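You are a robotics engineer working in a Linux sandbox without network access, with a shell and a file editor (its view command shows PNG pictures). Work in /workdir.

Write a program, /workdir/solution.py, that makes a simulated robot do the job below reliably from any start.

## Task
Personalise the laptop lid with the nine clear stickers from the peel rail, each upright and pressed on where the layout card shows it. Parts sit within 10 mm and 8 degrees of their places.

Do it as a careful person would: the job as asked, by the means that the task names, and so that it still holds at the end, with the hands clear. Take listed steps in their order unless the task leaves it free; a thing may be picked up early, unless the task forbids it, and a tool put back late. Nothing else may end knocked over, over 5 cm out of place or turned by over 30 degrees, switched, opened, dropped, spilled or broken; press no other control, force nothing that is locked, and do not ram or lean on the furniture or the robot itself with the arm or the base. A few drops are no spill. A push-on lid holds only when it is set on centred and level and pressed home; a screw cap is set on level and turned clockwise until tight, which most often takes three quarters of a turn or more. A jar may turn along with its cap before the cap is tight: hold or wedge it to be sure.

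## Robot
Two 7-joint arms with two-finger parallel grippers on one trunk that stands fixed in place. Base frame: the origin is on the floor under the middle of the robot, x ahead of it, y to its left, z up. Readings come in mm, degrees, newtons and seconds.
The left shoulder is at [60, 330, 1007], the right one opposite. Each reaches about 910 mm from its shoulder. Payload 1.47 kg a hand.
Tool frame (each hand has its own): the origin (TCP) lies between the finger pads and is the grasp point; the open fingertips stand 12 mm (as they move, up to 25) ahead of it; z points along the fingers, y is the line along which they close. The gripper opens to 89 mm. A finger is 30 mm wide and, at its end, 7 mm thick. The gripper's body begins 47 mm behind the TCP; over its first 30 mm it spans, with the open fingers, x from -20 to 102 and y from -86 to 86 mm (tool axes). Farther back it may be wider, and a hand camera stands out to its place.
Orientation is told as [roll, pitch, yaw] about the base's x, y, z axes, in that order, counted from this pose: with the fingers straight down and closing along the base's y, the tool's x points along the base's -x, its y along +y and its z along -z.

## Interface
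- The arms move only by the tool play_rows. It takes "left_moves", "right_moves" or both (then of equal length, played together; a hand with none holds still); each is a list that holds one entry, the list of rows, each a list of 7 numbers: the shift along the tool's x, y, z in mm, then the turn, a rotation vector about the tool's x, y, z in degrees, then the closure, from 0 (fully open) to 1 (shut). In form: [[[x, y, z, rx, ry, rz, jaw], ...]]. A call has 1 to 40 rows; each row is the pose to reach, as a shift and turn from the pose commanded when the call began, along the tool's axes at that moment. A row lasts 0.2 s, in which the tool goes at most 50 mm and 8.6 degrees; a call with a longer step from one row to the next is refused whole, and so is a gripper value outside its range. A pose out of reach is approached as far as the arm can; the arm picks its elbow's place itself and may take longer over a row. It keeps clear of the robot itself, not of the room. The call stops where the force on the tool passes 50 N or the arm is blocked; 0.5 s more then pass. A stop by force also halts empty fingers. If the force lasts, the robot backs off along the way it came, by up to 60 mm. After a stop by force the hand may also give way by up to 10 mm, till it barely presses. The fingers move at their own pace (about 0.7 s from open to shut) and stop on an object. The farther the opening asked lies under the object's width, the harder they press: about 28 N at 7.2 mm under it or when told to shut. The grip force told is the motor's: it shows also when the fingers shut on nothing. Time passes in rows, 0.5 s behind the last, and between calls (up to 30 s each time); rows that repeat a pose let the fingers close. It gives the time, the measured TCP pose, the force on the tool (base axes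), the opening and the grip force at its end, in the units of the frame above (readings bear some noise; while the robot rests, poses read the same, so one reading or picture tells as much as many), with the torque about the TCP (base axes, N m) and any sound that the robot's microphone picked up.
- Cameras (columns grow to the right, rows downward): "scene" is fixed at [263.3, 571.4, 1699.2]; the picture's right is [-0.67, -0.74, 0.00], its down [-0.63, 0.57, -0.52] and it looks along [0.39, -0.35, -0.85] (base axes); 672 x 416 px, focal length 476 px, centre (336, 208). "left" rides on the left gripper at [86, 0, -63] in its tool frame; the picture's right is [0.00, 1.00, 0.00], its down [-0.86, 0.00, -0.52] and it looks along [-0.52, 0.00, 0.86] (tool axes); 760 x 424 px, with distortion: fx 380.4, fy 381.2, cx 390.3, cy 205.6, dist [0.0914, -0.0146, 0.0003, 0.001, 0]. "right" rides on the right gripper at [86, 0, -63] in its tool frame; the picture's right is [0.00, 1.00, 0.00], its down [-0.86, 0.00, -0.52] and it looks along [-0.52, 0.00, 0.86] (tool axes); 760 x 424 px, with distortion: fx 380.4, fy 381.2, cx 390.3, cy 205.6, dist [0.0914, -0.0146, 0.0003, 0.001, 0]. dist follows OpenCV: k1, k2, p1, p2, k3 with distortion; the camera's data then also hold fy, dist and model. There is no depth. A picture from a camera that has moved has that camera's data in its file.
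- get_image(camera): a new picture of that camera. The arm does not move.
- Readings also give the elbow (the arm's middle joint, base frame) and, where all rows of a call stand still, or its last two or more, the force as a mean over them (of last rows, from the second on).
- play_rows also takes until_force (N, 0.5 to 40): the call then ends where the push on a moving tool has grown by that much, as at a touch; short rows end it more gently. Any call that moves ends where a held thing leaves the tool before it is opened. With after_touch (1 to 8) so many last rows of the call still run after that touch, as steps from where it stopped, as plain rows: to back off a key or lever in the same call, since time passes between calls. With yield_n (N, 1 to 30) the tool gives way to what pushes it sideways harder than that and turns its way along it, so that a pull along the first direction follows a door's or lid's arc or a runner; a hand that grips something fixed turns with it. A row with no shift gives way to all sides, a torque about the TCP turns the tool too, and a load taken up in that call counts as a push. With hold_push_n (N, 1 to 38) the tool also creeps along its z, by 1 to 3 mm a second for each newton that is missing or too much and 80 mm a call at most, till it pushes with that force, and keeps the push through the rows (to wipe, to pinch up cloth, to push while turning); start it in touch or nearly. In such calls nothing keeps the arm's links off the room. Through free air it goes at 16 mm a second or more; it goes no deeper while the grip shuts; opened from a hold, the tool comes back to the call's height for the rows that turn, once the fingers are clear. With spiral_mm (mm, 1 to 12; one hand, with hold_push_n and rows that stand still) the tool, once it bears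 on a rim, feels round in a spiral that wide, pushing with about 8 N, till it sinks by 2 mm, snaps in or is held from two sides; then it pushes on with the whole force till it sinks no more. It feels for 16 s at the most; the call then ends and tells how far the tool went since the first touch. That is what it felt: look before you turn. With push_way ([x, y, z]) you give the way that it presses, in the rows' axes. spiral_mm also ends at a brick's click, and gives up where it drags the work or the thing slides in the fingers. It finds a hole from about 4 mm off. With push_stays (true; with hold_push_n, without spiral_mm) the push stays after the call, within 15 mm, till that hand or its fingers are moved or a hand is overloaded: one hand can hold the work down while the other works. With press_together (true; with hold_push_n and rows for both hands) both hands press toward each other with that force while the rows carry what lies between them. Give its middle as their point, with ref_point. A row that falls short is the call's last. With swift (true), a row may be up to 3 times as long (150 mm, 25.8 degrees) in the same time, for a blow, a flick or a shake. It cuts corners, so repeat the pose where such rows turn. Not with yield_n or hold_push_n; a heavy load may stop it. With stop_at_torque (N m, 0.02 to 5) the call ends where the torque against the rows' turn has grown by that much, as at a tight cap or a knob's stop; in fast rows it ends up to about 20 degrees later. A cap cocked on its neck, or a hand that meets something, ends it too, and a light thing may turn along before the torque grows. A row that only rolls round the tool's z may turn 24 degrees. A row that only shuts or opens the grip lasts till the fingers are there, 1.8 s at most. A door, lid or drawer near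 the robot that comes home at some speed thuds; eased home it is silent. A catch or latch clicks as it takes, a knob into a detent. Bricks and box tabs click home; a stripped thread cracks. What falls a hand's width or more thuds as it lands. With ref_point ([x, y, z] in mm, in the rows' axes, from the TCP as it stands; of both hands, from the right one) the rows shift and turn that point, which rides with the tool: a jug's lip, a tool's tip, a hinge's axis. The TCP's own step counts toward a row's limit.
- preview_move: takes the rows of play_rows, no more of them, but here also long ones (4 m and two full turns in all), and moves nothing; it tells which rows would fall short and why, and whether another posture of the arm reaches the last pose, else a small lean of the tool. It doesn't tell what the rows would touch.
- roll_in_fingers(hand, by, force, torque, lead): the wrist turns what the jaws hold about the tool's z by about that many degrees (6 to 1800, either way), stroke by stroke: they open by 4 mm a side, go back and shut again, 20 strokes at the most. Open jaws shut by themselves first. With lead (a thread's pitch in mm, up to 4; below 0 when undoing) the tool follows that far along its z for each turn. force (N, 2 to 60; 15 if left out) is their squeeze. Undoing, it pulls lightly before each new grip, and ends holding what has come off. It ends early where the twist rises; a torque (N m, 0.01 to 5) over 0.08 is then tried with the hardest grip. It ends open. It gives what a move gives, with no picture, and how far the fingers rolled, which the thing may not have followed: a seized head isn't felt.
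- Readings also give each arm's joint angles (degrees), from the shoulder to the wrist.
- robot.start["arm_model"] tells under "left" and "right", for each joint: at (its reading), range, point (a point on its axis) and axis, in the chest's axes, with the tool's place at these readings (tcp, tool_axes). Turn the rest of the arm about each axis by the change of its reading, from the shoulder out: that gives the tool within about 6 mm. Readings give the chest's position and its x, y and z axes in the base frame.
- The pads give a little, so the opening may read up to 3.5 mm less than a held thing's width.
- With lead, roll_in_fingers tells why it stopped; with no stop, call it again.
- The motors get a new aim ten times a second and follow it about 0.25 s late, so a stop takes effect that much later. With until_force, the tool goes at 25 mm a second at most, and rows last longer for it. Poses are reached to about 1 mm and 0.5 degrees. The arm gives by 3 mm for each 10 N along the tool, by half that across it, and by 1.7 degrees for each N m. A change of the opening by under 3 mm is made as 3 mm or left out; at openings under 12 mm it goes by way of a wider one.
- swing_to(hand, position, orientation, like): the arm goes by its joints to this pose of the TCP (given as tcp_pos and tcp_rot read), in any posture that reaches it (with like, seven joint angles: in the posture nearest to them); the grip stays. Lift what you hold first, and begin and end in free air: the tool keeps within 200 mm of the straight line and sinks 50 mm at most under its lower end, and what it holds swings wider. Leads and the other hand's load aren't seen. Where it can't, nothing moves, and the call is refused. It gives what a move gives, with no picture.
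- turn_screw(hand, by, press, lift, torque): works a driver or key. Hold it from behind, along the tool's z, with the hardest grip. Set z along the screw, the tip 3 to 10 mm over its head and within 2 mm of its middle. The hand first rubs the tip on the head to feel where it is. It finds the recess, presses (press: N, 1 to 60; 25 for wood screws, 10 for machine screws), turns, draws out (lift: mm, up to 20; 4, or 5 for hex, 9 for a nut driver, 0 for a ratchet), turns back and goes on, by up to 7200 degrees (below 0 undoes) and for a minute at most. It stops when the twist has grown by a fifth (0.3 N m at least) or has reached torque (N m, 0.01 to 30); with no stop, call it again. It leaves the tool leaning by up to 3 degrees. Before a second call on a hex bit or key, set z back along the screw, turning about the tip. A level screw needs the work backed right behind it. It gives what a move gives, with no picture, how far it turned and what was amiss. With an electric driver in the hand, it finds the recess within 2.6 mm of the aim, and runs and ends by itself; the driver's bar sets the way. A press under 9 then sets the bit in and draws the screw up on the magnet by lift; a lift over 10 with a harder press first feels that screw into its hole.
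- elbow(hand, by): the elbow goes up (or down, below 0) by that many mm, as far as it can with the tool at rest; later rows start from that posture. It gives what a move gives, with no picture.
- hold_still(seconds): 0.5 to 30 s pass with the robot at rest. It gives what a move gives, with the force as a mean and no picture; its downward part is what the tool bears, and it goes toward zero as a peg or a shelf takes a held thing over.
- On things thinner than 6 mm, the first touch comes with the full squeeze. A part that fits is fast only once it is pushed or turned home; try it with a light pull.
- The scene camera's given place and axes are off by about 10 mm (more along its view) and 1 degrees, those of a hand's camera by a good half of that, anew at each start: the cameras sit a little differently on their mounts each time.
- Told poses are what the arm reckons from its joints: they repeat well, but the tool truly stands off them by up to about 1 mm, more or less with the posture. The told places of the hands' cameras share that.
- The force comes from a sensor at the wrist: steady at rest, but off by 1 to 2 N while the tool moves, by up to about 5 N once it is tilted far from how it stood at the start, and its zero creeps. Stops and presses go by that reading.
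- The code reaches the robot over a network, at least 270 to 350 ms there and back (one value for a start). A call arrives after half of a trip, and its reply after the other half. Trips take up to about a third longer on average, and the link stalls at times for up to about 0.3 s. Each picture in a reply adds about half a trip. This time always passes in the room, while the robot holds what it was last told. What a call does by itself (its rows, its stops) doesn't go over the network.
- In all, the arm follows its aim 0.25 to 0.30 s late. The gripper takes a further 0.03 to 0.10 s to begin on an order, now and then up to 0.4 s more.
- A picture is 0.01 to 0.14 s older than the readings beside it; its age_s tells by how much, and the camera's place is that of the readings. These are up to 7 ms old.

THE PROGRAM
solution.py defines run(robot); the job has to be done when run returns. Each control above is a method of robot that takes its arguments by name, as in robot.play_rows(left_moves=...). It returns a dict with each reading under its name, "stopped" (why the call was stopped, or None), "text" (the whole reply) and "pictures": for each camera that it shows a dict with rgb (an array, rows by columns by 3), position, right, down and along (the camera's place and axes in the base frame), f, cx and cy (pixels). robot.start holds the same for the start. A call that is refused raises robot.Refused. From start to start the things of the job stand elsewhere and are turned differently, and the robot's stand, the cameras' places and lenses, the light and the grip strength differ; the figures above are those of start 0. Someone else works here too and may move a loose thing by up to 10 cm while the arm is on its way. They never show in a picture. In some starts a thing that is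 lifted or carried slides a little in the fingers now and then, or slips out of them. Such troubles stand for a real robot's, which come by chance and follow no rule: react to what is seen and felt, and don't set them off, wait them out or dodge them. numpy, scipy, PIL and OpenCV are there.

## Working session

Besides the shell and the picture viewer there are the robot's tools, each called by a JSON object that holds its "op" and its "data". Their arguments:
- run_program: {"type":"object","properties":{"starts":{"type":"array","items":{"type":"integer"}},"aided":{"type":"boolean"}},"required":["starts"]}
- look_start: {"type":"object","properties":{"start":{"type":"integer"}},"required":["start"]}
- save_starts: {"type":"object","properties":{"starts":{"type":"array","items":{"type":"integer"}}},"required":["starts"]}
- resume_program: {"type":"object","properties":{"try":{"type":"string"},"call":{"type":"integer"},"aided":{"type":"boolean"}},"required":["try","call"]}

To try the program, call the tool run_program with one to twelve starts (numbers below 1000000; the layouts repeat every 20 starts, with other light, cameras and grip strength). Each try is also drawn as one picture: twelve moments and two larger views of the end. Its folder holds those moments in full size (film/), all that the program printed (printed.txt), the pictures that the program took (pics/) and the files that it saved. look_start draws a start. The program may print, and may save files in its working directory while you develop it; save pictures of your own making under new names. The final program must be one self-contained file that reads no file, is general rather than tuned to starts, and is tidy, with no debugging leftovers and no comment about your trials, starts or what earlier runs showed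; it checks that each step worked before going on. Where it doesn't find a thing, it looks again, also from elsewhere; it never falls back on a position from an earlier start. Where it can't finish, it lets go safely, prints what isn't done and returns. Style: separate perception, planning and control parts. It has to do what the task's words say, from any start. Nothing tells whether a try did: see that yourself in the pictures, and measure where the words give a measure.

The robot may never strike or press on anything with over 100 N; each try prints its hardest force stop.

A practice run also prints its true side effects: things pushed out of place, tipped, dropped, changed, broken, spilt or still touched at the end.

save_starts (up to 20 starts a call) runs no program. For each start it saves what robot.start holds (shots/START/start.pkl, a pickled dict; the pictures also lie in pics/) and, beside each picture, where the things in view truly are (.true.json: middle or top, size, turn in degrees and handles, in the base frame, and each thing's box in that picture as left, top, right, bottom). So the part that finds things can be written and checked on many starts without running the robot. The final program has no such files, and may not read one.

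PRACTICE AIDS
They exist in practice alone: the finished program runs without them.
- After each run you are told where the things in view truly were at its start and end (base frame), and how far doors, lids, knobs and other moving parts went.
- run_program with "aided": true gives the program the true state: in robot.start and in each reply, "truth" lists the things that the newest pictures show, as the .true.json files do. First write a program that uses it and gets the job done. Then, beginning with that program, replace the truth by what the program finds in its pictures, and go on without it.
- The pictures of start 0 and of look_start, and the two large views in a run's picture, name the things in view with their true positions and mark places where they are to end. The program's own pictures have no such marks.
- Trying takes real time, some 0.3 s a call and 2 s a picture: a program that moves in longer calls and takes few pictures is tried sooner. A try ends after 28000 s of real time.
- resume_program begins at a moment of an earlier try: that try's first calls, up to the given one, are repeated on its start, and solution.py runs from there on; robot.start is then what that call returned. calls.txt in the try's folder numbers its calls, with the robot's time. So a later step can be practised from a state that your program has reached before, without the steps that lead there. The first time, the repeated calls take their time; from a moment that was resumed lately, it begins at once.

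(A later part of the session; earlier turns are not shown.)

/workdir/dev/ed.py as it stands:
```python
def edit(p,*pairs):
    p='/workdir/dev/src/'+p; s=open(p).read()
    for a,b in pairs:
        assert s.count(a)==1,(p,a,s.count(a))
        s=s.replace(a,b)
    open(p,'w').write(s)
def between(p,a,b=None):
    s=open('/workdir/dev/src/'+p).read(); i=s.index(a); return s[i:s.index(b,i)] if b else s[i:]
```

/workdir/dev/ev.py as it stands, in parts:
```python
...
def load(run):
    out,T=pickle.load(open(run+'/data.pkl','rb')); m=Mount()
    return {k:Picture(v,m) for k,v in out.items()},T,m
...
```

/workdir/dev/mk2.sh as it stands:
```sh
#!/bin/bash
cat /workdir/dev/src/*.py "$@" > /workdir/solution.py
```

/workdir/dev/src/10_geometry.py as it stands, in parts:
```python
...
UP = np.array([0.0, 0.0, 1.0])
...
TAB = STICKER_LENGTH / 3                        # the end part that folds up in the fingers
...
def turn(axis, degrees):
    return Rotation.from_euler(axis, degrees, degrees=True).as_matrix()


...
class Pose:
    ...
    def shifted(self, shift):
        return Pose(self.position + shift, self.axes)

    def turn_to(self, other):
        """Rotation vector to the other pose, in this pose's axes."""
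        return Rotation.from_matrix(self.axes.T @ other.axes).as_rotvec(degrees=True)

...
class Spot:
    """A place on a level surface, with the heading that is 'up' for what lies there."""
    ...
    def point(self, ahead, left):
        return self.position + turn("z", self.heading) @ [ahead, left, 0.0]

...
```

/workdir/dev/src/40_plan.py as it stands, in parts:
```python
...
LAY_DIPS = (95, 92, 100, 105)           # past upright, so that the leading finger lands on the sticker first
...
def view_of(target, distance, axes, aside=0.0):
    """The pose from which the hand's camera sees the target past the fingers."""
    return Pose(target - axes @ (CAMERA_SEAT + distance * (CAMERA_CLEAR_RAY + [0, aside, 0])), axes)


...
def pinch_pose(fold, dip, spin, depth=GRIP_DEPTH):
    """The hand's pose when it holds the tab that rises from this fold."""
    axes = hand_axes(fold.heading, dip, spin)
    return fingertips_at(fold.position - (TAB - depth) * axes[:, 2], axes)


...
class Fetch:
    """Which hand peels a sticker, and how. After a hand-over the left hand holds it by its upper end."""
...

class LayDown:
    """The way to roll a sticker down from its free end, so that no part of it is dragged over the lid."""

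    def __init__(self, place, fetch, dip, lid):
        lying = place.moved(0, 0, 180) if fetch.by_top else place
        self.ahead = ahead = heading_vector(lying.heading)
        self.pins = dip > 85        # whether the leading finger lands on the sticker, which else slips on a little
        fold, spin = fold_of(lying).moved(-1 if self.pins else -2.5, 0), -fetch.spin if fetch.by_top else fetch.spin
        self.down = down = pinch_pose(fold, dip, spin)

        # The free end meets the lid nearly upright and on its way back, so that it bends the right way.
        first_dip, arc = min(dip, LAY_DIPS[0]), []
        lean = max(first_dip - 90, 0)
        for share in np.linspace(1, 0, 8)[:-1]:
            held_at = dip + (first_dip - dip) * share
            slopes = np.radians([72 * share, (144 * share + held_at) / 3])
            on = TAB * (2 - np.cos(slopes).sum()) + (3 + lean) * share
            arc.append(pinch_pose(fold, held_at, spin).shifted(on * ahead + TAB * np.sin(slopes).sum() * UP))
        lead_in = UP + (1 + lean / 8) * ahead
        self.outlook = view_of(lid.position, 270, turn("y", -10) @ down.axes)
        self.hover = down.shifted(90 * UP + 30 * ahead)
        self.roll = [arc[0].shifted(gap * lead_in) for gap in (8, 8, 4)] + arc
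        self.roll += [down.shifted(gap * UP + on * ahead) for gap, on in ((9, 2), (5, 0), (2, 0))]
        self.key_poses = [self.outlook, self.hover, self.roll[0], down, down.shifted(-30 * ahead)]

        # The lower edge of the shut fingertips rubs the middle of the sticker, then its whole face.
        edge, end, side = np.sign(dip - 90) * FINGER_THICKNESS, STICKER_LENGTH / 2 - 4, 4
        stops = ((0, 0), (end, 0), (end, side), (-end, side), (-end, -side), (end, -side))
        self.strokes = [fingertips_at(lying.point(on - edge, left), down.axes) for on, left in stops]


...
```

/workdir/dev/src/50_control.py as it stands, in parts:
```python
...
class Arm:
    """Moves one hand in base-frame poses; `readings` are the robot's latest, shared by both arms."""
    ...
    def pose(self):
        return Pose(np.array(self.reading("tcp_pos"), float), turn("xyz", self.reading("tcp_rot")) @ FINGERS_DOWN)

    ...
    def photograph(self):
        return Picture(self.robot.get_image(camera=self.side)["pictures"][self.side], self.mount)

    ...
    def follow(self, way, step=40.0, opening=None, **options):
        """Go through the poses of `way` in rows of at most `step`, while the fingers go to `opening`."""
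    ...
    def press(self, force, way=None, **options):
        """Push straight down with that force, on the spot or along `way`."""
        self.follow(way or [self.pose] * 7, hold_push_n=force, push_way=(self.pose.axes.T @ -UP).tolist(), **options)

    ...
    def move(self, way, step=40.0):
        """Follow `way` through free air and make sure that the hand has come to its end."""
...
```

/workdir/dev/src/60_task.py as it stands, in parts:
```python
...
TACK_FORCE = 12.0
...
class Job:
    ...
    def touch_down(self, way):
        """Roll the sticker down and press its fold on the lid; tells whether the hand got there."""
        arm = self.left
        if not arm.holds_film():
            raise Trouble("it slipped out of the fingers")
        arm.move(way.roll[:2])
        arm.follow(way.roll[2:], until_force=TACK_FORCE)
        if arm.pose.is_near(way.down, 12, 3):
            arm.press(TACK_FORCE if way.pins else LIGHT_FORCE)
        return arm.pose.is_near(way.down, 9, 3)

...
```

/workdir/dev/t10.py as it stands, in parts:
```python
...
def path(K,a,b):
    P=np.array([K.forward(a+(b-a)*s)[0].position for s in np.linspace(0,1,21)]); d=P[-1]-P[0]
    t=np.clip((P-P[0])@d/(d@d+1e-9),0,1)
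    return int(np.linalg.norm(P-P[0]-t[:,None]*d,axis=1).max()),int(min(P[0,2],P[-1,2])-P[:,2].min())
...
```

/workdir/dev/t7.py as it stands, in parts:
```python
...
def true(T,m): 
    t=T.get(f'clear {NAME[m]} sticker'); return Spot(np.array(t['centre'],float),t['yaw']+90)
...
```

```bash
cd /workdir/runs; python3 - <<'EOF'
def L(p): return [(int(l.split()[0]),float(l.split()[1]),l.split()[3]) for l in open(p+'/calls.txt') if l[0].isdigit()]
a,b,c=L('038_start307'),L('040_start307'),L('041_start307')
for i in range(50,119):
    print(a[i][0],a[i][2][:5],round(a[i][1]-a[i-1][1],1),round(b[i][1]-b[i-1][1],1),round(c[i][1]-c[i-1][1],1) if i<len(c) else '',end=' | ')
EOF
head -3 038_start307/calls.txt; ls 038_start307/film 041_start307/pics
```

```text
51 play_ 1.5 1.4 1.4 | 52 play_ 2.3 2.3 2.3 | 53 swing 3.4 3.5 3.5 | 54 swing 3.8 3.8 3.8 | 55 get_i 0.4 0.3 0.3 | 56 play_ 3.0 2.2 2.2 | 57 play_ 2.1 1.3 1.3 | 58 play_ 1.2 1.2 1.2 | 59 get_i 0.3 0.4 0.4 | 60 play_ 2.1 2.0 2.0 | 61 play_ 3.5 3.5 3.5 | 62 play_ 2.3 2.3 2.3 | 63 play_ 3.2 3.3 0.3 | 64 play_ 1.3 1.2 0.5 | 65 swing 3.2 2.6  | 66 get_i 0.3 0.3  | 67 play_ 2.3 3.0  | 68 get_i 0.4 0.3  | 69 play_ 2.7 2.7  | 70 play_ 3.5 3.5  | 71 play_ 3.4 3.2  | 72 play_ 1.2 1.3  | 73 swing 2.4 2.4  | 74 get_i 0.4 0.3  | 75 play_ 2.9 2.3  | 76 get_i 0.3 0.3  | 77 play_ 2.8 2.0  | 78 play_ 3.5 3.5  | 79 play_ 2.2 2.3  | 80 get_i 0.4 0.3  | 81 play_ 2.1 2.1  | 82 play_ 2.5 2.5  | 83 play_ 1.7 1.7  | 84 play_ 1.2 1.3  | 85 play_ 1.9 1.6  | 86 play_ 2.2 2.3  | 87 play_ 6.1 6.0  | 88 play_ 5.4 5.5  | 89 play_ 1.4 1.2  | 90 play_ 2.3 2.3  | 91 get_i 0.3 0.3  | 92 play_ 2.2 2.2  | 93 play_ 5.7 5.9  | 94 swing 5.0 5.1  | 95 swing 3.6 3.6  | 96 play_ 1.4 1.4  | 97 get_i 0.3 0.4  | 98 play_ 3.1 3.0  | 99 play_ 1.4 1.4  | 100 play_ 2.4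 2.4  | 101 play_ 1.5 1.5  | 102 swing 6.3 6.4  | 103 swing 5.4 0.4  | 104 play_ 1.4 1.5  | 105 play_ 1.7 1.6  | 106 play_ 1.5 1.5  | 107 play_ 1.4 1.5  | 108 play_ 2.3 2.2  | 109 swing 3.4 3.7  | 110 swing 2.6 2.0  | 111 swing 2.0 2.0  | 112 get_i 0.3 0.3  | 113 play_ 2.1 2.2  | 114 play_ 1.3 1.3  | 115 get_i 0.3 0.3  | 116 play_ 1.9 2.0  | 117 play_ 3.6 3.5  | 118 play_ 2.3 2.3  | 119 play_ 3.2 0.3  | 1 3.3 s swing_to
2 7.0 s swing_to
3 7.3 s get_image
038_start307/film:
00_0s.png
01_45s.png
02_70s.png
03_123s.png
04_158s.png
05_221s.png
06_283s.png
07_393s.png
08_493s.png
09_678s.png
10_795s.png
11_929s.png

041_start307/pics:
084_left.json
084_left.png
086_scene.json
086_scene.png
```

```bash
cd /workdir/dev; cat > e22.py <<'EOF'

def run(robot):
    np.set_printoptions(precision=1,suppress=True,linewidth=200)
    s=robot.start
    rd=dict(s)
    class K: pass
    global Kinematics
    Kinematics=lambda *a: None
    arm=Arm(robot,'left',rd); arm.opening=0
    def show(n): print(n,arm.pose.position,rd['left_tcp_rot'],rd['left_wrist_force'],rd.get('left_mean force'),rd['left_wrist_torque'],rd['stopped'],[t for t in rd.get('truth',[]) if 'sun' in t['name']])
    show('start'); print(s.get('text'))
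    arm.photograph()
    for i in range(3):
        arm.press(12); show('press'); 
        if i==0: print(rd['text'])
    arm.photograph()
EOF
./mk2.sh e22.py
```

```text
(no output)
```

{"op": "resume_program", "data": {"try": "038_start307", "call": 61, "aided": true}}

```text
start 307: the program ran to its end; ended at 171 s after 5 calls; force stops 0; side effects: laptop lid is still touched; cut sun is still touched; picture: runs/043_start307/film.png
truly, at the start (base frame, mm): laptop middle [695.0, 335.0, 753.0], turned 90.0 degrees; clear letter n sticker middle [599.0, 70.0, 810.0], turned -89.0 degrees; clear sun sticker middle [599.0, 20.0, 810.0], turned -89.0 degrees; clear letter d sticker middle [600.0, -30.0, 810.0], turned -89.0 degrees; clear letter r sticker middle [601.0, -80.0, 810.0], turned -89.0 degrees; clear fir sticker middle [601.0, -130.0, 810.0], turned -89.0 degrees; clear letter e sticker middle [602.0, -180.0, 810.0], turned -89.0 degrees; clear letter o sticker middle [603.0, -230.0, 810.0], turned -89.0 degrees; clear mountain sticker middle [604.0, -280.0, 810.0], turned -89.0 degrees; clear letter i sticker middle [604.0, -330.0, 810.0], turned -89.0 degrees; laptop lid middle [696.0, 335.0, 772.0], turned to -0.0 degrees (shut 0.0, open 100.0); motorbike sticker middle [716.0, 357.0, 778.0], turned -81.0 degrees; printer power button middle [876.0, 36.0, 913.0], slid to -0.0 (shut 0.0, open 2.0); printer copy button middle [894.0, 14.0, 913.0], slid to -0.0 (shut 0.0, open 2.0); sticker peel rail middle [639.0, -130.0, 775.0], turned -89.0 degrees; printer scan button middle [911.0, -8.0, 913.0], slid to -0.0 (shut 0.0, open 2.0)
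truly, at the end (base frame, mm): laptop middle [695.0, 335.0, 753.0], turned 90.0 degrees; clear letter n sticker middle [599.0, 70.0, 810.0], turned -89.0 degrees; clear sun sticker middle [759.0, 220.0, 786.0], turned -90.0 degrees; clear letter d sticker middle [600.0, -30.0, 810.0], turned -89.0 degrees; clear letter r sticker middle [601.0, -80.0, 810.0], turned -89.0 degrees; clear fir sticker middle [601.0, -130.0, 810.0], turned -89.0 degrees; clear letter e sticker middle [602.0, -180.0, 810.0], turned -89.0 degrees; clear letter o sticker middle [603.0, -230.0, 810.0], turned -89.0 degrees; clear mountain sticker middle [604.0, -280.0, 810.0], turned -89.0 degrees; clear letter i sticker middle [604.0, -330.0, 810.0], turned -89.0 degrees; laptop lid middle [696.0, 335.0, 772.0], turned to -0.0 degrees (shut 0.0, open 100.0); motorbike sticker middle [716.0, 357.0, 778.0], turned -81.0 degrees; backing paper scrap middle [911.0, 257.0, 740.0], its own corners [[863.0, 249.0, 740.0], [883.0, 227.0, 740.0], [916.0, 221.0, 740.0], [927.0, 299.0, 740.0]], 100% lying open; printer paper flap middle [940.0, 176.0, 763.0], turned to 90.0 degrees (shut 0.0, open 90.0); printer tray extension middle [944.0, 194.0, 766.0], slid to 0.0 (shut 0.0, open 82.0); printer power button middle [876.0, 36.0, 913.0], slid to -0.0 (shut 0.0, open 2.0)
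truly, parts that move: laptop lid turns from 0 (shut) to 100 (open) degrees: -0 at the start, -0 to -0 on the way, -0 at the end; printer power button slides from 0 (shut) to 2 (open) mm: -0 at the start, -0 to -0 on the way, -0 at the end; printer copy button slides from 0 (shut) to 2 (open) mm: -0 at the start, -0 to -0 on the way, -0 at the end; printer scan button slides from 0 (shut) to 2 (open) mm: -0 at the start, -0 to -0 on the way, -0 at the end; printer tray extension slides from 0 (shut) to 82 (open) mm: 0 at the start, 0 to 0 on the way, 0 at the end; printer paper flap turns from 0 (shut) to 90 (open) degrees: 90 at the start, 90 to 90 on the way, 90 at the end; printer test button slides from 0 (shut) to 2 (open) mm: -0 at the start, -0 to -0 on the way, -0 at the end
r sun sticker', 'centre': [764.0, 220.0, 794.0], 'size': [38.0, 52.0, 0.0], 'yaw': -90.0, 'tilt': 58, 'foot_top_z': [777.0, 810.0]}]
clock: 163.1
left_tcp_pos: [771.4, 219.2, 814.2]
left_tcp_rot: [-10.7, 0.0, 89.8]
left_wrist_force: [3.4, 0.2, 6.7]
left_wrist_torque: [-0.02, -0.1, -0.01]
left_width: 0.3
left_gripper_force: 23.2
left_joint angles: [10.5, 52.4, -2.0, 67.2, -0.2, 49.9, -80.6]
left_elbow: [319.9, 284.2, 1144.0]
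right_tcp_pos: [181.0, -829.6, 1070.1]
right_tcp_rot: [0.0, 0.1, -170.0]
right_wrist_force: [-0.1, -0.3, -0.2]
right_wrist_torque: [0.04, -0.02, 0.01]
right_width: 38.1
right_gripper_force: 0.1
right_joint angles: [-70.7, 7.0, -6.2, 91.6, 0.9, 81.4, -87.0]
right_elbow: [84.0, -415.2, 1291.1]
left joints allow a turn about the tool's z of: [110.0, -280.0]
chest position: [-0.2, -0.2, 1007.0]
chest axes: [[1.0, 0.0, 0.0001], [0.0, 1.0, 0.0001], [-0.0001, -0.0001, 1.0]]
press [770.6 219.3 801.2] [-10.4, 0.0, 90.1] [0.7, 0.4, 8.9] [1.95, 0.18, 6.61] [0.02, 0.04, 0.08] None [{'name': 'clear sun sticker', 'centre': [759.0, 220.0, 786.0], 'size': [38.0, 52.0, 0.0], 'yaw': -90.0, 'tilt': 0, 'foot_top_z': [777.0, 795.0]}]
clock: 165.9
left_tcp_pos: [770.6, 219.3, 801.2]
left_tcp_rot: [-10.4, 0.0, 90.1]
left_wrist_force: [0.7, 0.4, 8.9]
left_mean force: [1.95, 0.18, 6.61]
left_wrist_torque: [0.02, 0.04, 0.08]
left_width: 0.3
left_gripper_force: 23.4
left_joint angles: [10.5, 53.5, -1.9, 67.4, -0.2, 49.0, -80.3]
left_elbow: [323.0, 283.1, 1139.0]
right_tcp_pos: [180.9, -829.6, 1070.2]
right_tcp_rot: [0.0, 0.1, -170.0]
right_wrist_force: [0.2, -0.3, -0.1]
right_mean force: [0.06, -0.21, -0.06]
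right_wrist_torque: [0.03, 0.02, 0.01]
right_width: 38.1
right_gripper_force: 0.1
right_joint angles: [-70.7, 7.0, -6.2, 91.6, 0.9, 81.4, -87.0]
right_elbow: [84.0, -415.2, 1291.1]
left joints allow a turn about the tool's z of: [110.0, -280.0]
chest position: [-0.3, -0.2, 1007.0]
chest axes: [[1.0, 0.0, 0.0002], [0.0, 1.0, 0.0001], [-0.0002, -0.0001, 1.0]]
press [770.5 219.2 801.4] [-10.5, 0.0, 90.0] [-1.9, 0.7, 11.8] [-1.71, 0.69, 11.53] [0.04, 0.02, 0.12] None [{'name': 'clear sun sticker', 'centre': [759.0, 220.0, 786.0], 'size': [38.0, 52.0, 0.0], 'yaw': -90.0, 'tilt': 0, 'foot_top_z': [777.0, 795.0]}]
press [770.5 219.1 801.4] [-10.5, 0.0, 90.0] [-1.8, 0.9, 11.8] [-2.04, 0.72, 12.01] [-0.05, 0.04, 0.03] None [{'name': 'clear sun sticker', 'centre': [759.0, 220.0, 786.0], 'size': [38.0, 52.0, 0.0], 'yaw': -90.0, 'tilt': 0, 'foot_top_z': [777.0, 795.0]}]
```

```bash
cd /workdir/runs/043_start307; head -5 printed.txt | cut -c1-400; ls pics; python3 -c "
from PIL import Image
import glob
fs=sorted(glob.glob('pics/*_left.png'))
W=Image.new('RGB',(2*750,750))
for i,f in enumerate(fs):
    im=Image.open(f).crop((300,174,550,424)).resize((750,750),Image.LANCZOS); W.paste(im,(i*750,0))
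W.save('/tmp/m.png')"
```

```text
start [771.4 219.2 814.2] [-10.7, 0.0, 89.8] [3.4, 0.2, 6.7] None [-0.02, -0.1, -0.01] None [{'name': 'clear sun sticker', 'centre': [764.0, 220.0, 794.0], 'size': [38.0, 52.0, 0.0], 'yaw': -90.0, 'tilt': 58, 'foot_top_z': [777.0, 810.0]}]
clock: 163.1
left_tcp_pos: [771.4, 219.2, 814.2]
left_tcp_rot: [-10.7, 0.0, 89.8]
left_wrist_force: [3.4, 0.2, 6.7]
083_left.json
083_left.png
088_left.json
088_left.png
```

View /tmp/m.png

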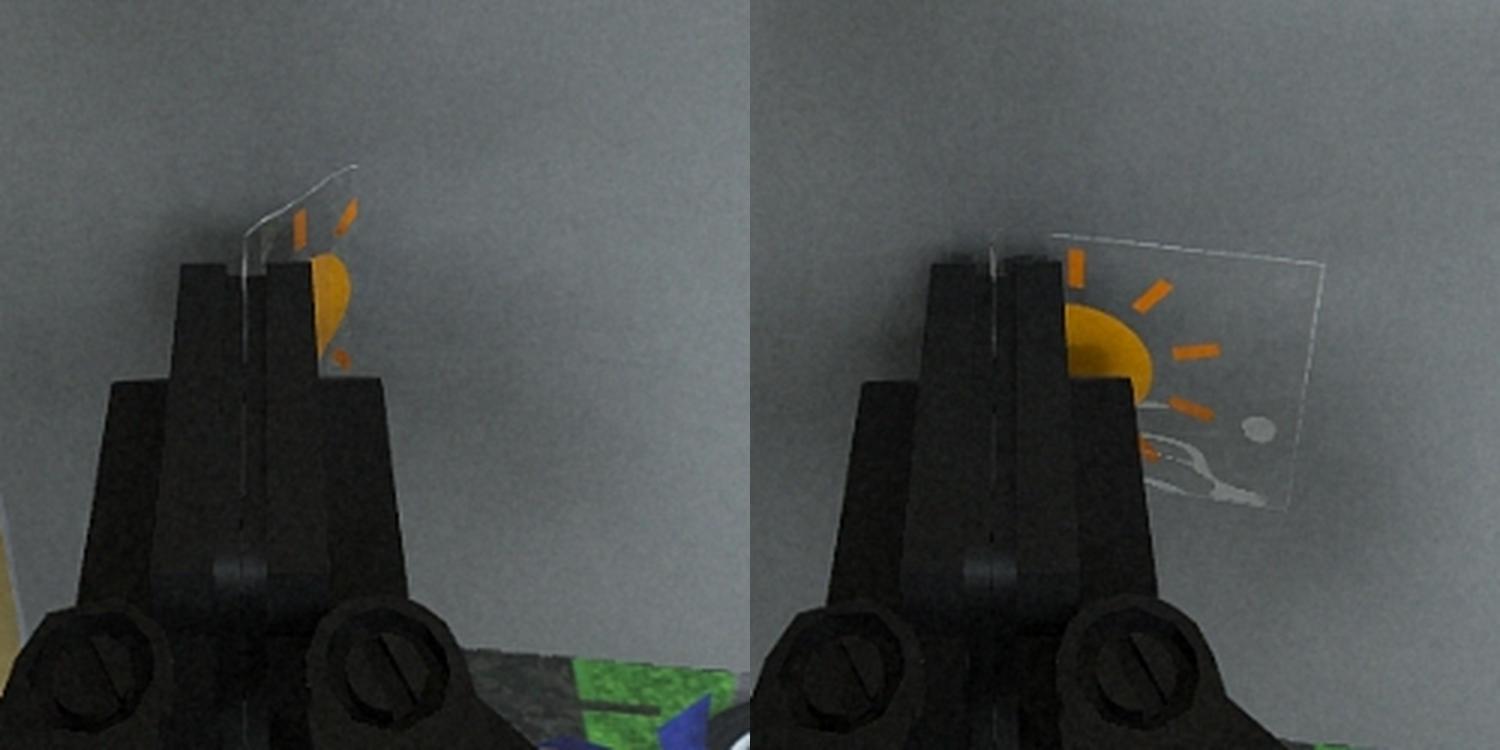

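```bash
cd /workdir/dev; cat > e23.py <<'EOF'

def run(robot):
    np.set_printoptions(precision=1,suppress=True,linewidth=200)
    s=robot.start
    rd=dict(s)
    global Kinematics
    Kinematics=lambda *a: None
    arm=Arm(robot,'left',rd); arm.opening=0
    place=Spot(np.array([764.,219.7,777.1]),-0.2)
    way=LayDown(place,Fetch('right',30,90),100,place)
    print('roll0 off',arm.pose.position-way.roll[0].position,arm.pose.turn_to(way.roll[0]),way.down.position)
    def show(n):
        r=robot.get_image(camera='left')
        t=[t for t in r.get('truth',[]) if 'sun' in t['name']][0]
        print(n,arm.pose.position-way.down.position,rd['left_tcp_rot'],rd['left_wrist_force'],t['centre'],t['tilt'],t['foot_top_z'])
    show('start')
    for p in way.roll[2:]:
        arm.follow([p],until_force=12); show('roll')
    print('\n'*3000)
EOF
./mk2.sh e23.py
```

```text
(no output)
```

{"op": "resume_program", "data": {"try": "038_start307", "call": 60, "aided": true}}

```text
start 307: the program ran to its end; ended at 178 s after 23 calls; force stops 0; side effects: cut sun is still touched; cut sun does not stay where it was left; picture: runs/044_start307/film.png
truly, at the start (base frame, mm): laptop middle [695.0, 335.0, 753.0], turned 90.0 degrees; clear letter n sticker middle [599.0, 70.0, 810.0], turned -89.0 degrees; clear sun sticker middle [599.0, 20.0, 810.0], turned -89.0 degrees; clear letter d sticker middle [600.0, -30.0, 810.0], turned -89.0 degrees; clear letter r sticker middle [601.0, -80.0, 810.0], turned -89.0 degrees; clear fir sticker middle [601.0, -130.0, 810.0], turned -89.0 degrees; clear letter e sticker middle [602.0, -180.0, 810.0], turned -89.0 degrees; clear letter o sticker middle [603.0, -230.0, 810.0], turned -89.0 degrees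; clear mountain sticker middle [604.0, -280.0, 810.0], turned -89.0 degrees; clear letter i sticker middle [604.0, -330.0, 810.0], turned -89.0 degrees; laptop lid middle [696.0, 335.0, 772.0], turned to -0.0 degrees (shut 0.0, open 100.0); motorbike sticker middle [716.0, 357.0, 778.0], turned -81.0 degrees; printer power button middle [876.0, 36.0, 913.0], slid to -0.0 (shut 0.0, open 2.0); printer copy button middle [894.0, 14.0, 913.0], slid to -0.0 (shut 0.0, open 2.0); sticker peel rail middle [639.0, -130.0, 775.0], turned -89.0 degrees; printer scan button middle [911.0, -8.0, 913.0], slid to -0.0 (shut 0.0, open 2.0)
truly, at the end (base frame, mm): laptop middle [695.0, 335.0, 753.0], turned 90.0 degrees; clear letter n sticker middle [599.0, 70.0, 810.0], turned -89.0 degrees; clear sun sticker middle [766.0, 220.0, 792.0], turned -90.0 degrees; clear letter d sticker middle [600.0, -30.0, 810.0], turned -89.0 degrees; clear letter r sticker middle [601.0, -80.0, 810.0], turned -89.0 degrees; clear fir sticker middle [601.0, -130.0, 810.0], turned -89.0 degrees; clear letter e sticker middle [602.0, -180.0, 810.0], turned -89.0 degrees; clear letter o sticker middle [603.0, -230.0, 810.0], turned -89.0 degrees; clear mountain sticker middle [604.0, -280.0, 810.0], turned -89.0 degrees; clear letter i sticker middle [604.0, -330.0, 810.0], turned -89.0 degrees; laptop lid middle [696.0, 335.0, 772.0], turned to -0.0 degrees (shut 0.0, open 100.0); motorbike sticker middle [716.0, 357.0, 778.0], turned -81.0 degrees; backing paper scrap middle [911.0, 257.0, 740.0], its own corners [[863.0, 249.0, 740.0], [883.0, 227.0, 740.0], [916.0, 221.0, 740.0], [927.0, 299.0, 740.0]], 100% lying open; printer tray extension middle [944.0, 194.0, 766.0], slid to 0.0 (shut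 0.0, open 82.0); printer paper flap middle [940.0, 176.0, 763.0], turned to 90.0 degrees (shut 0.0, open 90.0); printer power button middle [876.0, 36.0, 913.0], slid to -0.0 (shut 0.0, open 2.0)
truly, parts that move: laptop lid turns from 0 (shut) to 100 (open) degrees: -0 at the start, -0 to -0 on the way, -0 at the end; printer power button slides from 0 (shut) to 2 (open) mm: -0 at the start, -0 to -0 on the way, -0 at the end; printer copy button slides from 0 (shut) to 2 (open) mm: -0 at the start, -0 to -0 on the way, -0 at the end; printer scan button slides from 0 (shut) to 2 (open) mm: -0 at the start, -0 to -0 on the way, -0 at the end; printer tray extension slides from 0 (shut) to 82 (open) mm: 0 at the start, 0 to 0 on the way, 0 at the end; printer paper flap turns from 0 (shut) to 90 (open) degrees: 90 at the start, 90 to 90 on the way, 90 at the end; printer test button slides from 0 (shut) to 2 (open) mm: -0 at the start, -0 to -0 on the way, -0 at the end
```

```bash
cd /workdir/runs/044_start307; grep -v '^$' printed.txt | cut -c1-200; python3 -c "
from PIL import Image
import glob
fs=sorted(glob.glob('pics/*_left.png'))
W=Image.new('RGB',(6*260,2*400))
for i,f in enumerate(fs[:12]):
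    im=Image.open(f).crop((335,174,465,374)).resize((260,400),Image.LANCZOS); W.paste(im,((i%6)*260,(i//6)*400))
W.point(lambda v:min(255,v*1.6)).save('/tmp/m.png')"
```

```text
roll0 off [-1.4 -0.1 -0.1] [ 0.3  0.2 -0. ] [768.8 219.7 804.7]
start [-46.2   0.   41.8] [-4.7, -0.2, 89.8] [0.0, 0.2, 0.0] [726.0, 220.0, 815.0] 95 [790.0, 841.0]
roll [-37.2   0.3  37.9] [-5.2, 0.0, 89.7] [0.0, 0.2, 0.3] [735.0, 220.0, 811.0] 95 [786.0, 837.0]
roll [-32.8   0.1  33.4] [-5.2, 0.0, 89.8] [-0.1, 0.0, 0.0] [740.0, 220.0, 808.0] 95 [782.0, 833.0]
roll [-25.8   0.   32.8] [-5.2, 0.0, 89.7] [-0.1, 0.2, 0.1] [747.0, 220.0, 807.0] 95 [781.0, 833.0]
roll [-21.    0.6  30. ] [-6.6, 0.0, 89.7] [0.0, 0.3, 0.0] [752.0, 221.0, 804.0] 96 [778.0, 830.0]
roll [-15.6   0.2  26.6] [-7.1, 0.2, 89.7] [-0.2, 0.3, 0.1] [753.0, 220.0, 802.0] 65 [777.0, 827.0]
roll [-11.7  -0.4  23. ] [-8.0, -0.2, 90.0] [-0.8, 0.1, 1.5] [755.0, 220.0, 800.0] 44 [777.0, 823.0]
roll [-9.  -0.2 19.6] [-8.4, 0.0, 90.0] [-1.0, -0.7, 2.5] [757.0, 220.0, 798.0] 28 [777.0, 819.0]
roll [-4.6  0.1 15.9] [-9.5, 0.0, 89.6] [-0.8, -0.9, 4.0] [761.0, 220.0, 796.0] 10 [777.0, 815.0]
roll [ 0.7  0.  13.7] [-10.5, 0.2, 89.8] [0.5, -0.7, 6.8] [766.0, 220.0, 795.0] 1 [777.0, 812.0]
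roll [ 1.8  0.  10.4] [-10.5, -0.1, 89.9] [2.2, -0.4, 12.9] [766.0, 220.0, 793.0] 11 [777.0, 808.0]
roll [2.8 0.  8.3] [-10.5, 0.0, 90.0] [5.0, 0.1, 17.9] [767.0, 220.0, 792.0] 18 [777.0, 806.0]
```

View /tmp/m.png

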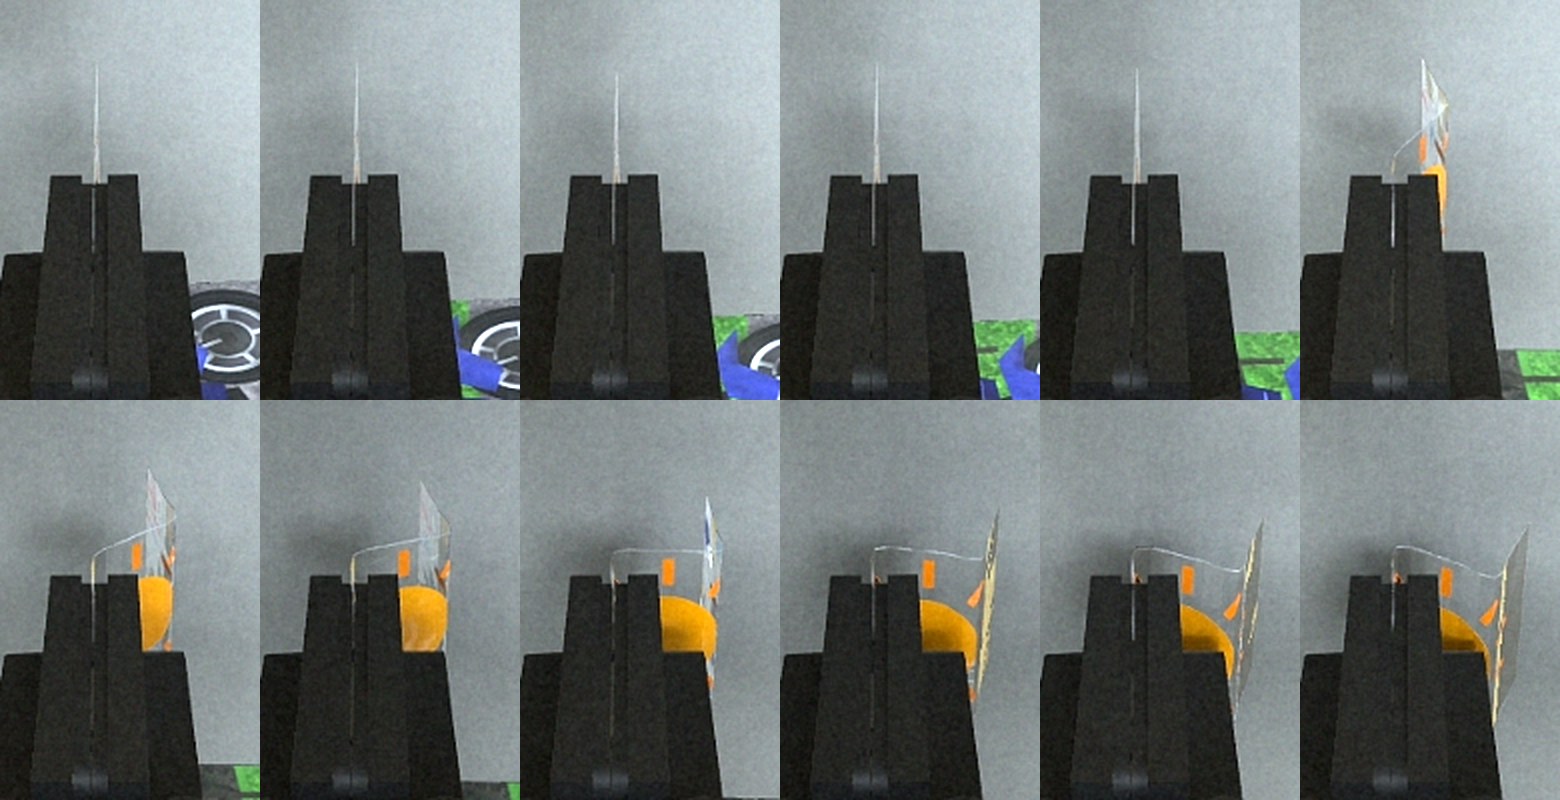

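```bash
cd /workdir/runs; python3 - <<'EOF'
import glob,re,numpy as np,json
T={'fir':(-135.4,31.4),'sun':(115.9,70.2),'mountain':(115.9,7),'letter r':(-126.8,-79),'letter i':(-84.5,-79),'letter d':(-42,-79),'letter e':(1,-79),'letter o':(84.3,-79),'letter n':(127.5,-79)}
lap={}
for s in range(20):
    import pickle
    for f in glob.glob(f'/workdir/shots/{s}/pics/*scene*.true.json')+glob.glob(f'/workdir/shots/{s}/pics/*.true.json'):
        d=json.load(open(f)); d=d if isinstance(d,list) else d.get('things',d)
        for t in d:
            if t['name']=='laptop': lap[s]=t
for r in sorted(glob.glob('02[3-9]_*')+glob.glob('03[39]_*')):
    s=int(r.split('start')[1]); txt=open(r+'/printed.txt').read()
    L=lap.get(s%20)
    errs=[float(m[1]) for m in re.finditer(r'##    [a-z ]+ \[.*?\] -?[\d.]+ \[ *(-?[\d.]+)',txt)]
    ho=[]
    for m in re.finditer(r'## hand_over .*\[([a-z ]+): off \[ *(\S+) +(\S+) +(\S+)',txt):
        if L and L['yaw']>0: ho.append(round(L['centre'][1]-T[m[1]][0]+float(m[3]),1))
    pe=[float(m[1]) for m in re.finditer(r'see peel [a-z ]+ [\d.]+ \[ *(-?[\d.]+)',txt)]
    mo=re.search(r'mount (\[.*\])',txt)
    if errs: print(r,'rail err',round(np.mean(errs),1),round(np.std(errs),1),'peel',round(np.mean(pe),1) if pe else '','handover y',ho,mo[1] if mo else '')
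EOF
```

```text
023_start14 rail err 1.2 0.3 peel -0.3 handover y [2.0, -1.0, 1.0, 2.0] [-4.1 -3.8 -2.7 -0.2  0.1 -0. ]
023_start16 rail err 1.6 0.5 peel -0.9 handover y [-1.0, -1.0, 0.0] [  3.1  -1.5 -12.2  -0.4  -0.6   0.5]
023_start3 rail err -0.5 0.5 peel -0.4 handover y [3.0, 2.0] [-4.3 -1.7  2.7  0.8 -0.2 -0.3]
023_start4 rail err -0.1 0.4 peel 0.0 handover y [1.0, 0.0, 4.0] [ 1.7  8.6 -6.   0.3 -0.1 -0.1]
023_start6 rail err -0.2 0.3 peel -0.7 handover y [1.0, 0.0, 1.0, 3.0] [ 1.   3.1 -5.7 -0.6 -0.5  0.3]
023_start8 rail err -1.2 0.4 peel 0.3 handover y [2.0, 2.0] [-1.2 -0.  11.1  0.2 -0.5 -0.2]
029_start102 rail err 1.0 0.5 peel -0.5 handover y [0.0, 2.0, -1.0] [ 2.  -0.9 -4.1  0.1  0.5  0.7]
029_start107 rail err 1.2 0.4 peel -1.0 handover y [1.0, 1.0, 0.0] [ 0.3 -2.   6.3 -0.3 -0.5  0.7]
029_start110 rail err 1.0 0.7 peel -0.5 handover y [1.0, -1.0] [-1.4  1.7  3.9 -0.7  0.4  0.3]
029_start111 rail err -0.6 0.4 peel -0.2 handover y [0.0] [ 0.3  6.7 -2.3  0.4 -0.4  0.3]
029_start112 rail err -0.3 0.3 peel 0.3 handover y [] [ -5.8  -0.2 -13.3  -0.7   0.5   0.8]
029_start113 rail err -0.6 0.2 peel -0.2 handover y [1.0, 1.0, 1.0] [ 7.7 -3.8 14.9 -0.4  0.2 -0.6]
029_start116 rail err -0.3 0.4 peel -0.2 handover y [2.0, 3.0, 3.0] [ 2.7 -2.4 -1.1  0.3 -0.3 -0.3]
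029_start118 rail err -0.6 0.5 peel -0.2 handover y [1.0, 1.0, 144.5] [-2.4 -0.   2.  -0.3  0.2 -0.1]
033_start203 rail err 1.0 0.3 peel -0.3 handover y [1.0, 1.0] [-1.9 -5.   2.3 -0.3  0.7 -0.4]
033_start204 rail err -0.6 0.4 peel 0.1 handover y [3.0, 2.0, 1.0] [ 0.3 -0.3  7.3 -0.2 -0.4 -0.6]
033_start209 rail err 0.6 0.5 peel -0.1 handover y [] [ 3.  -1.4 -9.7 -0.2  0.6  0.1]
033_start218 rail err -1.4 0.4 peel -0.4 handover y [1.0, 1.0] [ 6.2 -3.3  3.  -0.2  0.4 -0.9]
039_start307 rail err -2.1 0.5 peel -1.6 handover y [4.0, 4.0] [  2.9  -2.8 -23.8  -0.6   0.1   0.4]
```

```bash
cd /workdir/dev; cp -r src src_v1; cat > /tmp/fix.py <<'EOF'
import sys; sys.path.insert(0,'/workdir/dev')
from ed import edit,between
old=between('40_plan.py','        # The free end meets the lid','        self.key_poses = [self.outlook')
edit('40_plan.py',
 ('"""The way to roll a sticker down from its free end, so that no part of it is dragged over the lid."""',
  '"""The way to roll a sticker down from its free end, to let go of it and to rub it."""'),
 (old,'''        # The free end lands a little beyond its place and is drawn taut, which undoes a buckle the wrong way.
        first_dip = min(dip, LAY_DIPS[0])
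        on, up = 2 * TAB * (1 - np.cos(np.radians(first_dip))), 2 * TAB * np.sin(np.radians(first_dip))
        stations = ((first_dip, on + 17, up + 6), (first_dip, on, up - 5), (dip, 4, 16), (dip, 1, 8), (dip, 0, 2))
        self.roll = [pinch_pose(fold, held_at, spin).shifted(on * ahead + up * UP) for held_at, on, up in stations]
        self.outlook = view_of(lid.position, 270, turn("y", -10) @ down.axes)
        self.hover = down.shifted(90 * UP + 30 * ahead)
'''))
edit('60_task.py',
 ("""        arm.move(way.roll[:2])
        arm.follow(way.roll[2:], until_force=TACK_FORCE)
""","""        arm.move(2 * way.roll[:1])
        arm.follow(way.roll[1:], step=8, until_force=TACK_FORCE)
"""))
EOF
python3 /tmp/fix.py; sed -n '/^class LayDown/,/^def plan_lay_down/p' src_v1/40_plan.py | sed '$d' | sed 's/class LayDown/class OldLayDown/' > oldlay.py
cat > e24.py <<'EOF'

def run(robot):
    np.set_printoptions(precision=1,suppress=True,linewidth=200)
    rd=dict(robot.start)
    global Kinematics
    Kinematics=lambda *a: None
    arm=Arm(robot,'left',rd); arm.opening=0
    def st(way):
        t=[t for t in rd.get('truth',[]) if 'sun' in t['name']][0]
        return f"off {arm.pose.position-way.down.position} F {rd['left_wrist_force']} c {t['centre']} tilt {t['tilt']} {t['foot_top_z']} {rd['stopped'] or ''}"
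    for kind,dz,dip in TRIALS:
        place=Spot(np.array([764.,219.7,777.1+dz]),-0.2)
        way=(LayDown if kind=='new' else OldLayDown)(place,Fetch('right',30,90),dip,place)
        arm.move([way.hover])
        arm.move(2*way.roll[:1]); a=st(way)
        roll=[p for p in way.roll[1:] if p.position[2]-way.down.position[2]+dz>1]
        if kind=='new': arm.follow(roll,step=8,until_force=12)
        else: arm.follow(roll[1:],until_force=12)
        print(kind,dz,dip,'|',a[a.rindex('['):],'|',st(way),flush=True)
        arm.follow([p for p in way.roll[::-1] if p.position[2]>arm.pose.position[2]]+[way.hover])
    print('\n'*3000)
TRIALS=[('new',0,100)]*4+[('old',0,100)]*3+[('new',dz,dip) for dz in (0,1,-3,-6,-9) for dip in (100,105)]+[('old',0,100)]*2
EOF
./mk2.sh oldlay.py e24.py
```

```text
(no output)
```

{"op": "resume_program", "data": {"try": "038_start307", "call": 60, "aided": true}}

```text
start 307: the program crashed; ended at 163 s after 2 calls; force stops 0; side effects: cut sun is still touched; picture: runs/045_start307/film.png
truly, at the start (base frame, mm): laptop middle [695.0, 335.0, 753.0], turned 90.0 degrees; clear letter n sticker middle [599.0, 70.0, 810.0], turned -89.0 degrees; clear sun sticker middle [599.0, 20.0, 810.0], turned -89.0 degrees; clear letter d sticker middle [600.0, -30.0, 810.0], turned -89.0 degrees; clear letter r sticker middle [601.0, -80.0, 810.0], turned -89.0 degrees; clear fir sticker middle [601.0, -130.0, 810.0], turned -89.0 degrees; clear letter e sticker middle [602.0, -180.0, 810.0], turned -89.0 degrees; clear letter o sticker middle [603.0, -230.0, 810.0], turned -89.0 degrees; clear mountain sticker middle [604.0, -280.0, 810.0], turned -89.0 degrees; clear letter i sticker middle [604.0, -330.0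, 810.0], turned -89.0 degrees; laptop lid middle [696.0, 335.0, 772.0], turned to -0.0 degrees (shut 0.0, open 100.0); motorbike sticker middle [716.0, 357.0, 778.0], turned -81.0 degrees; printer power button middle [876.0, 36.0, 913.0], slid to -0.0 (shut 0.0, open 2.0); printer copy button middle [894.0, 14.0, 913.0], slid to -0.0 (shut 0.0, open 2.0); sticker peel rail middle [639.0, -130.0, 775.0], turned -89.0 degrees; printer scan button middle [911.0, -8.0, 913.0], slid to -0.0 (shut 0.0, open 2.0)
truly, at the end (base frame, mm): laptop middle [695.0, 335.0, 753.0], turned 90.0 degrees; clear letter n sticker middle [599.0, 70.0, 810.0], turned -89.0 degrees; clear letter d sticker middle [600.0, -30.0, 810.0], turned -89.0 degrees; clear letter r sticker middle [601.0, -80.0, 810.0], turned -89.0 degrees; clear fir sticker middle [601.0, -130.0, 810.0], turned -89.0 degrees; clear letter e sticker middle [602.0, -180.0, 810.0], turned -89.0 degrees; clear letter o sticker middle [603.0, -230.0, 810.0], turned -89.0 degrees; clear mountain sticker middle [604.0, -280.0, 810.0], turned -89.0 degrees; clear letter i sticker middle [604.0, -330.0, 810.0], turned -89.0 degrees; laptop lid middle [696.0, 335.0, 772.0], turned to -0.0 degrees (shut 0.0, open 100.0); motorbike sticker middle [716.0, 357.0, 778.0], turned -81.0 degrees; backing paper scrap middle [911.0, 257.0, 740.0], its own corners [[863.0, 249.0, 740.0], [883.0, 227.0, 740.0], [916.0, 221.0, 740.0], [927.0, 299.0, 740.0]], 100% lying open; printer paper flap middle [940.0, 176.0, 763.0], turned to 90.0 degrees (shut 0.0, open 90.0); printer tray extension middle [944.0, 194.0, 766.0], slid to 0.0 (shut 0.0, open 82.0); printer power button middle [876.0, 36.0, 913.0], slid to -0.0 (shut 0.0, open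 2.0); printer copy button middle [894.0, 14.0, 913.0], slid to -0.0 (shut 0.0, open 2.0)
truly, parts that move: laptop lid turns from 0 (shut) to 100 (open) degrees: -0 at the start, -0 to -0 on the way, -0 at the end; printer power button slides from 0 (shut) to 2 (open) mm: -0 at the start, -0 to -0 on the way, -0 at the end; printer copy button slides from 0 (shut) to 2 (open) mm: -0 at the start, -0 to -0 on the way, -0 at the end; printer scan button slides from 0 (shut) to 2 (open) mm: -0 at the start, -0 to -0 on the way, -0 at the end; printer paper flap turns from 0 (shut) to 90 (open) degrees: 90 at the start, 90 to 90 on the way, 90 at the end; printer tray extension slides from 0 (shut) to 82 (open) mm: 0 at the start, 0 to 0 on the way, 0 at the end
Traceback (most recent call last):
  File "solution.py", line 1279, in run
    arm.move(2*way.roll[:1]); a=st(way)
                                ~~^^^^^
  File "solution.py", line 1273, in st
    t=[t for t in rd.get('truth',[]) if 'sun' in t['name']][0]
      ~~~~~~~~~~~~~~~~~~~~~~~~~~~~~~~~~~~~~~~~~~~~~~~~~~~~~^^^
IndexError: list index out of range
```

```bash
cd /workdir/runs/045_start307; grep -v '^$' printed.txt | cut -c1-200
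```

```text
Traceback (most recent call last):
  File "solution.py", line 1279, in run
    arm.move(2*way.roll[:1]); a=st(way)
                                ~~^^^^^
  File "solution.py", line 1273, in st
    t=[t for t in rd.get('truth',[]) if 'sun' in t['name']][0]
      ~~~~~~~~~~~~~~~~~~~~~~~~~~~~~~~~~~~~~~~~~~~~~~~~~~~~~^^^
IndexError: list index out of range
```

```bash
cd /workdir/dev; python3 - <<'EOF'
s=open('e24.py').read()
s=s.replace("t=[t for t in rd.get('truth',[]) if 'sun' in t['name']][0]","t=([t for t in robot.get_image(camera='left').get('truth',[]) if 'sun' in t['name']]+[dict(centre=0,tilt=None,foot_top_z=[])])[0]")
s=s.replace("; a=st(way)","").replace("'|',a[a.rindex('['):],","")
open('e24.py','w').write(s)
EOF
./mk2.sh oldlay.py e24.py
```

```text
(no output)
```

{"op": "resume_program", "data": {"try": "038_start307", "call": 60, "aided": true}}

```text
start 307: the program ran to its end; ended at 342 s after 101 calls; force stops 0; side effects: cut sun is still touched; picture: runs/046_start307/film.png
truly, at the start (base frame, mm): laptop middle [695.0, 335.0, 753.0], turned 90.0 degrees; clear letter n sticker middle [599.0, 70.0, 810.0], turned -89.0 degrees; clear sun sticker middle [599.0, 20.0, 810.0], turned -89.0 degrees; clear letter d sticker middle [600.0, -30.0, 810.0], turned -89.0 degrees; clear letter r sticker middle [601.0, -80.0, 810.0], turned -89.0 degrees; clear fir sticker middle [601.0, -130.0, 810.0], turned -89.0 degrees; clear letter e sticker middle [602.0, -180.0, 810.0], turned -89.0 degrees; clear letter o sticker middle [603.0, -230.0, 810.0], turned -89.0 degrees; clear mountain sticker middle [604.0, -280.0, 810.0], turned -89.0 degrees; clear letter i sticker middle [604.0, -330.0, 810.0], turned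 -89.0 degrees; laptop lid middle [696.0, 335.0, 772.0], turned to -0.0 degrees (shut 0.0, open 100.0); motorbike sticker middle [716.0, 357.0, 778.0], turned -81.0 degrees; printer power button middle [876.0, 36.0, 913.0], slid to -0.0 (shut 0.0, open 2.0); printer copy button middle [894.0, 14.0, 913.0], slid to -0.0 (shut 0.0, open 2.0); sticker peel rail middle [639.0, -130.0, 775.0], turned -89.0 degrees; printer scan button middle [911.0, -8.0, 913.0], slid to -0.0 (shut 0.0, open 2.0)
truly, at the end (base frame, mm): laptop middle [695.0, 335.0, 753.0], turned 90.0 degrees; clear letter n sticker middle [599.0, 70.0, 810.0], turned -89.0 degrees; clear sun sticker middle [745.0, 219.0, 862.0], turned -91.0 degrees; clear letter d sticker middle [600.0, -30.0, 810.0], turned -89.0 degrees; clear letter r sticker middle [601.0, -80.0, 810.0], turned -89.0 degrees; clear fir sticker middle [601.0, -130.0, 810.0], turned -89.0 degrees; clear letter e sticker middle [602.0, -180.0, 810.0], turned -89.0 degrees; clear letter o sticker middle [603.0, -230.0, 810.0], turned -89.0 degrees; clear mountain sticker middle [604.0, -280.0, 810.0], turned -89.0 degrees; clear letter i sticker middle [604.0, -330.0, 810.0], turned -89.0 degrees; laptop lid middle [696.0, 335.0, 772.0], turned to -0.0 degrees (shut 0.0, open 100.0); motorbike sticker middle [716.0, 357.0, 778.0], turned -81.0 degrees; printer power button middle [876.0, 36.0, 913.0], slid to -0.0 (shut 0.0, open 2.0); backing paper scrap middle [911.0, 257.0, 740.0], its own corners [[863.0, 249.0, 740.0], [883.0, 227.0, 740.0], [916.0, 221.0, 740.0], [927.0, 299.0, 740.0]], 100% lying open; printer tray extension middle [944.0, 194.0, 766.0], slid to 0.0 (shut 0.0, open 82.0); printer paper flap middle [940.0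, 176.0, 763.0], turned to 90.0 degrees (shut 0.0, open 90.0)
truly, parts that move: laptop lid turns from 0 (shut) to 100 (open) degrees: -0 at the start, -0 to -0 on the way, -0 at the end; printer power button slides from 0 (shut) to 2 (open) mm: -0 at the start, -0 to -0 on the way, -0 at the end; printer copy button slides from 0 (shut) to 2 (open) mm: -0 at the start, -0 to -0 on the way, -0 at the end; printer scan button slides from 0 (shut) to 2 (open) mm: -0 at the start, -0 to -0 on the way, -0 at the end; printer paper flap turns from 0 (shut) to 90 (open) degrees: 90 at the start, 90 to 90 on the way, 90 at the end; printer tray extension slides from 0 (shut) to 82 (open) mm: 0 at the start, 0 to 0 on the way, 0 at the end
```

```bash
cd /workdir/runs/046_start307; grep -v '^$' printed.txt | cut -c1-200
```

```text
new 0 100 | off [ 0.6 -0.4  5.3] F [1.3, -0.2, 2.3] c [759.0, 220.0, 791.0] tilt 35 [777.0, 805.0] 
new 0 100 | off [ 0.4 -0.1  4.1] F [0.3, 0.7, 2.5] c [758.0, 221.0, 791.0] tilt 29 [777.0, 804.0] 
new 0 100 | off [0.3 0.1 1.7] F [-0.2, 0.1, 0.1] c [758.0, 221.0, 789.0] tilt 19 [777.0, 801.0] 
new 0 100 | off [0.5 0.  3.1] F [-0.1, 0.1, -0.2] c [758.0, 221.0, 790.0] tilt 23 [777.0, 802.0] 
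old 0 100 | off [0.2 0.1 2.6] F [-0.2, 0.0, 0.1] c [757.0, 221.0, 790.0] tilt 23 [777.0, 802.0] 
old 0 100 | off [ 2.1 -1.   7.5] F [0.8, -1.2, 5.6] c [762.0, 219.0, 793.0] tilt 49 [777.0, 808.0] 
old 0 100 | off [3.1 0.  8.5] F [2.9, -0.2, 6.4] c [762.0, 220.0, 792.0] tilt 46 [777.0, 808.0] 
new 0 100 | off [-0.4  0.2  1.5] F [-0.1, 0.1, 0.4] c [757.0, 220.0, 789.0] tilt 18 [777.0, 800.0] 
new 0 105 | off [ 1.  -0.9  3. ] F [0.1, 0.1, 0.3] c [758.0, 219.0, 790.0] tilt 23 [777.0, 802.0] 
new 1 100 | off [0.6 0.  2.5] F [-0.2, 0.0, 0.2] c [758.0, 220.0, 790.0] tilt 25 [777.0, 802.0] 
new 1 105 | off [-0.  -0.3  1.8] F [0.1, -0.1, 0.3] c [757.0, 219.0, 789.0] tilt 22 [777.0, 801.0] 
new -3 100 | off [-0.8  0.9  8.5] F [-0.3, -0.1, 0.3] c [757.0, 221.0, 791.0] tilt 32 [777.0, 804.0] 
new -3 105 | off [-0.4 -0.3  7.8] F [0.0, -0.1, 0.4] c [757.0, 220.0, 790.0] tilt 29 [777.0, 803.0] 
new -6 100 | off [-0.6 -0.7  8.3] F [-0.1, -0.2, 0.2] c [757.0, 219.0, 789.0] tilt 20 [777.0, 801.0] 
new -6 105 | off [-0.4  0.2  7.9] F [-0.2, -0.1, 0.2] c [756.0, 220.0, 789.0] tilt 17 [777.0, 800.0] 
new -9 100 | off [-4.  -0.3 16.4] F [-0.2, 0.1, 0.1] c [755.0, 220.0, 792.0] tilt 39 [777.0, 806.0] 
new -9 105 | off [-4.2  0.1 15.9] F [-0.4, 0.0, 0.2] c [754.0, 221.0, 791.0] tilt 36 [777.0, 805.0] 
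old 0 100 | off [0.  0.4 1.7] F [0.0, 0.1, 0.5] c [757.0, 220.0, 789.0] tilt 16 [777.0, 800.0] 
old 0 100 | off [0.8 0.4 3.7] F [-0.7, 0.7, 2.7] c [758.0, 220.0, 790.0] tilt 26 [777.0, 802.0] 
```

```bash
cd /workdir/runs/046_start307; python3 -c "
from PIL import Image
import glob
fs=sorted(glob.glob('pics/*_left.png'))
fs=[fs[i] for i in (0,1,2,4,5,6,15,18)]
W=Image.new('RGB',(4*380,2*380))
for i,f in enumerate(fs):
    im=Image.open(f).crop((345,184,535,374)).resize((380,380),Image.LANCZOS); W.paste(im,((i%4)*380,(i//4)*380))
W.point(lambda v:min(255,v*1.6)).save('/tmp/m.png')"
```

```text
(no output)
```

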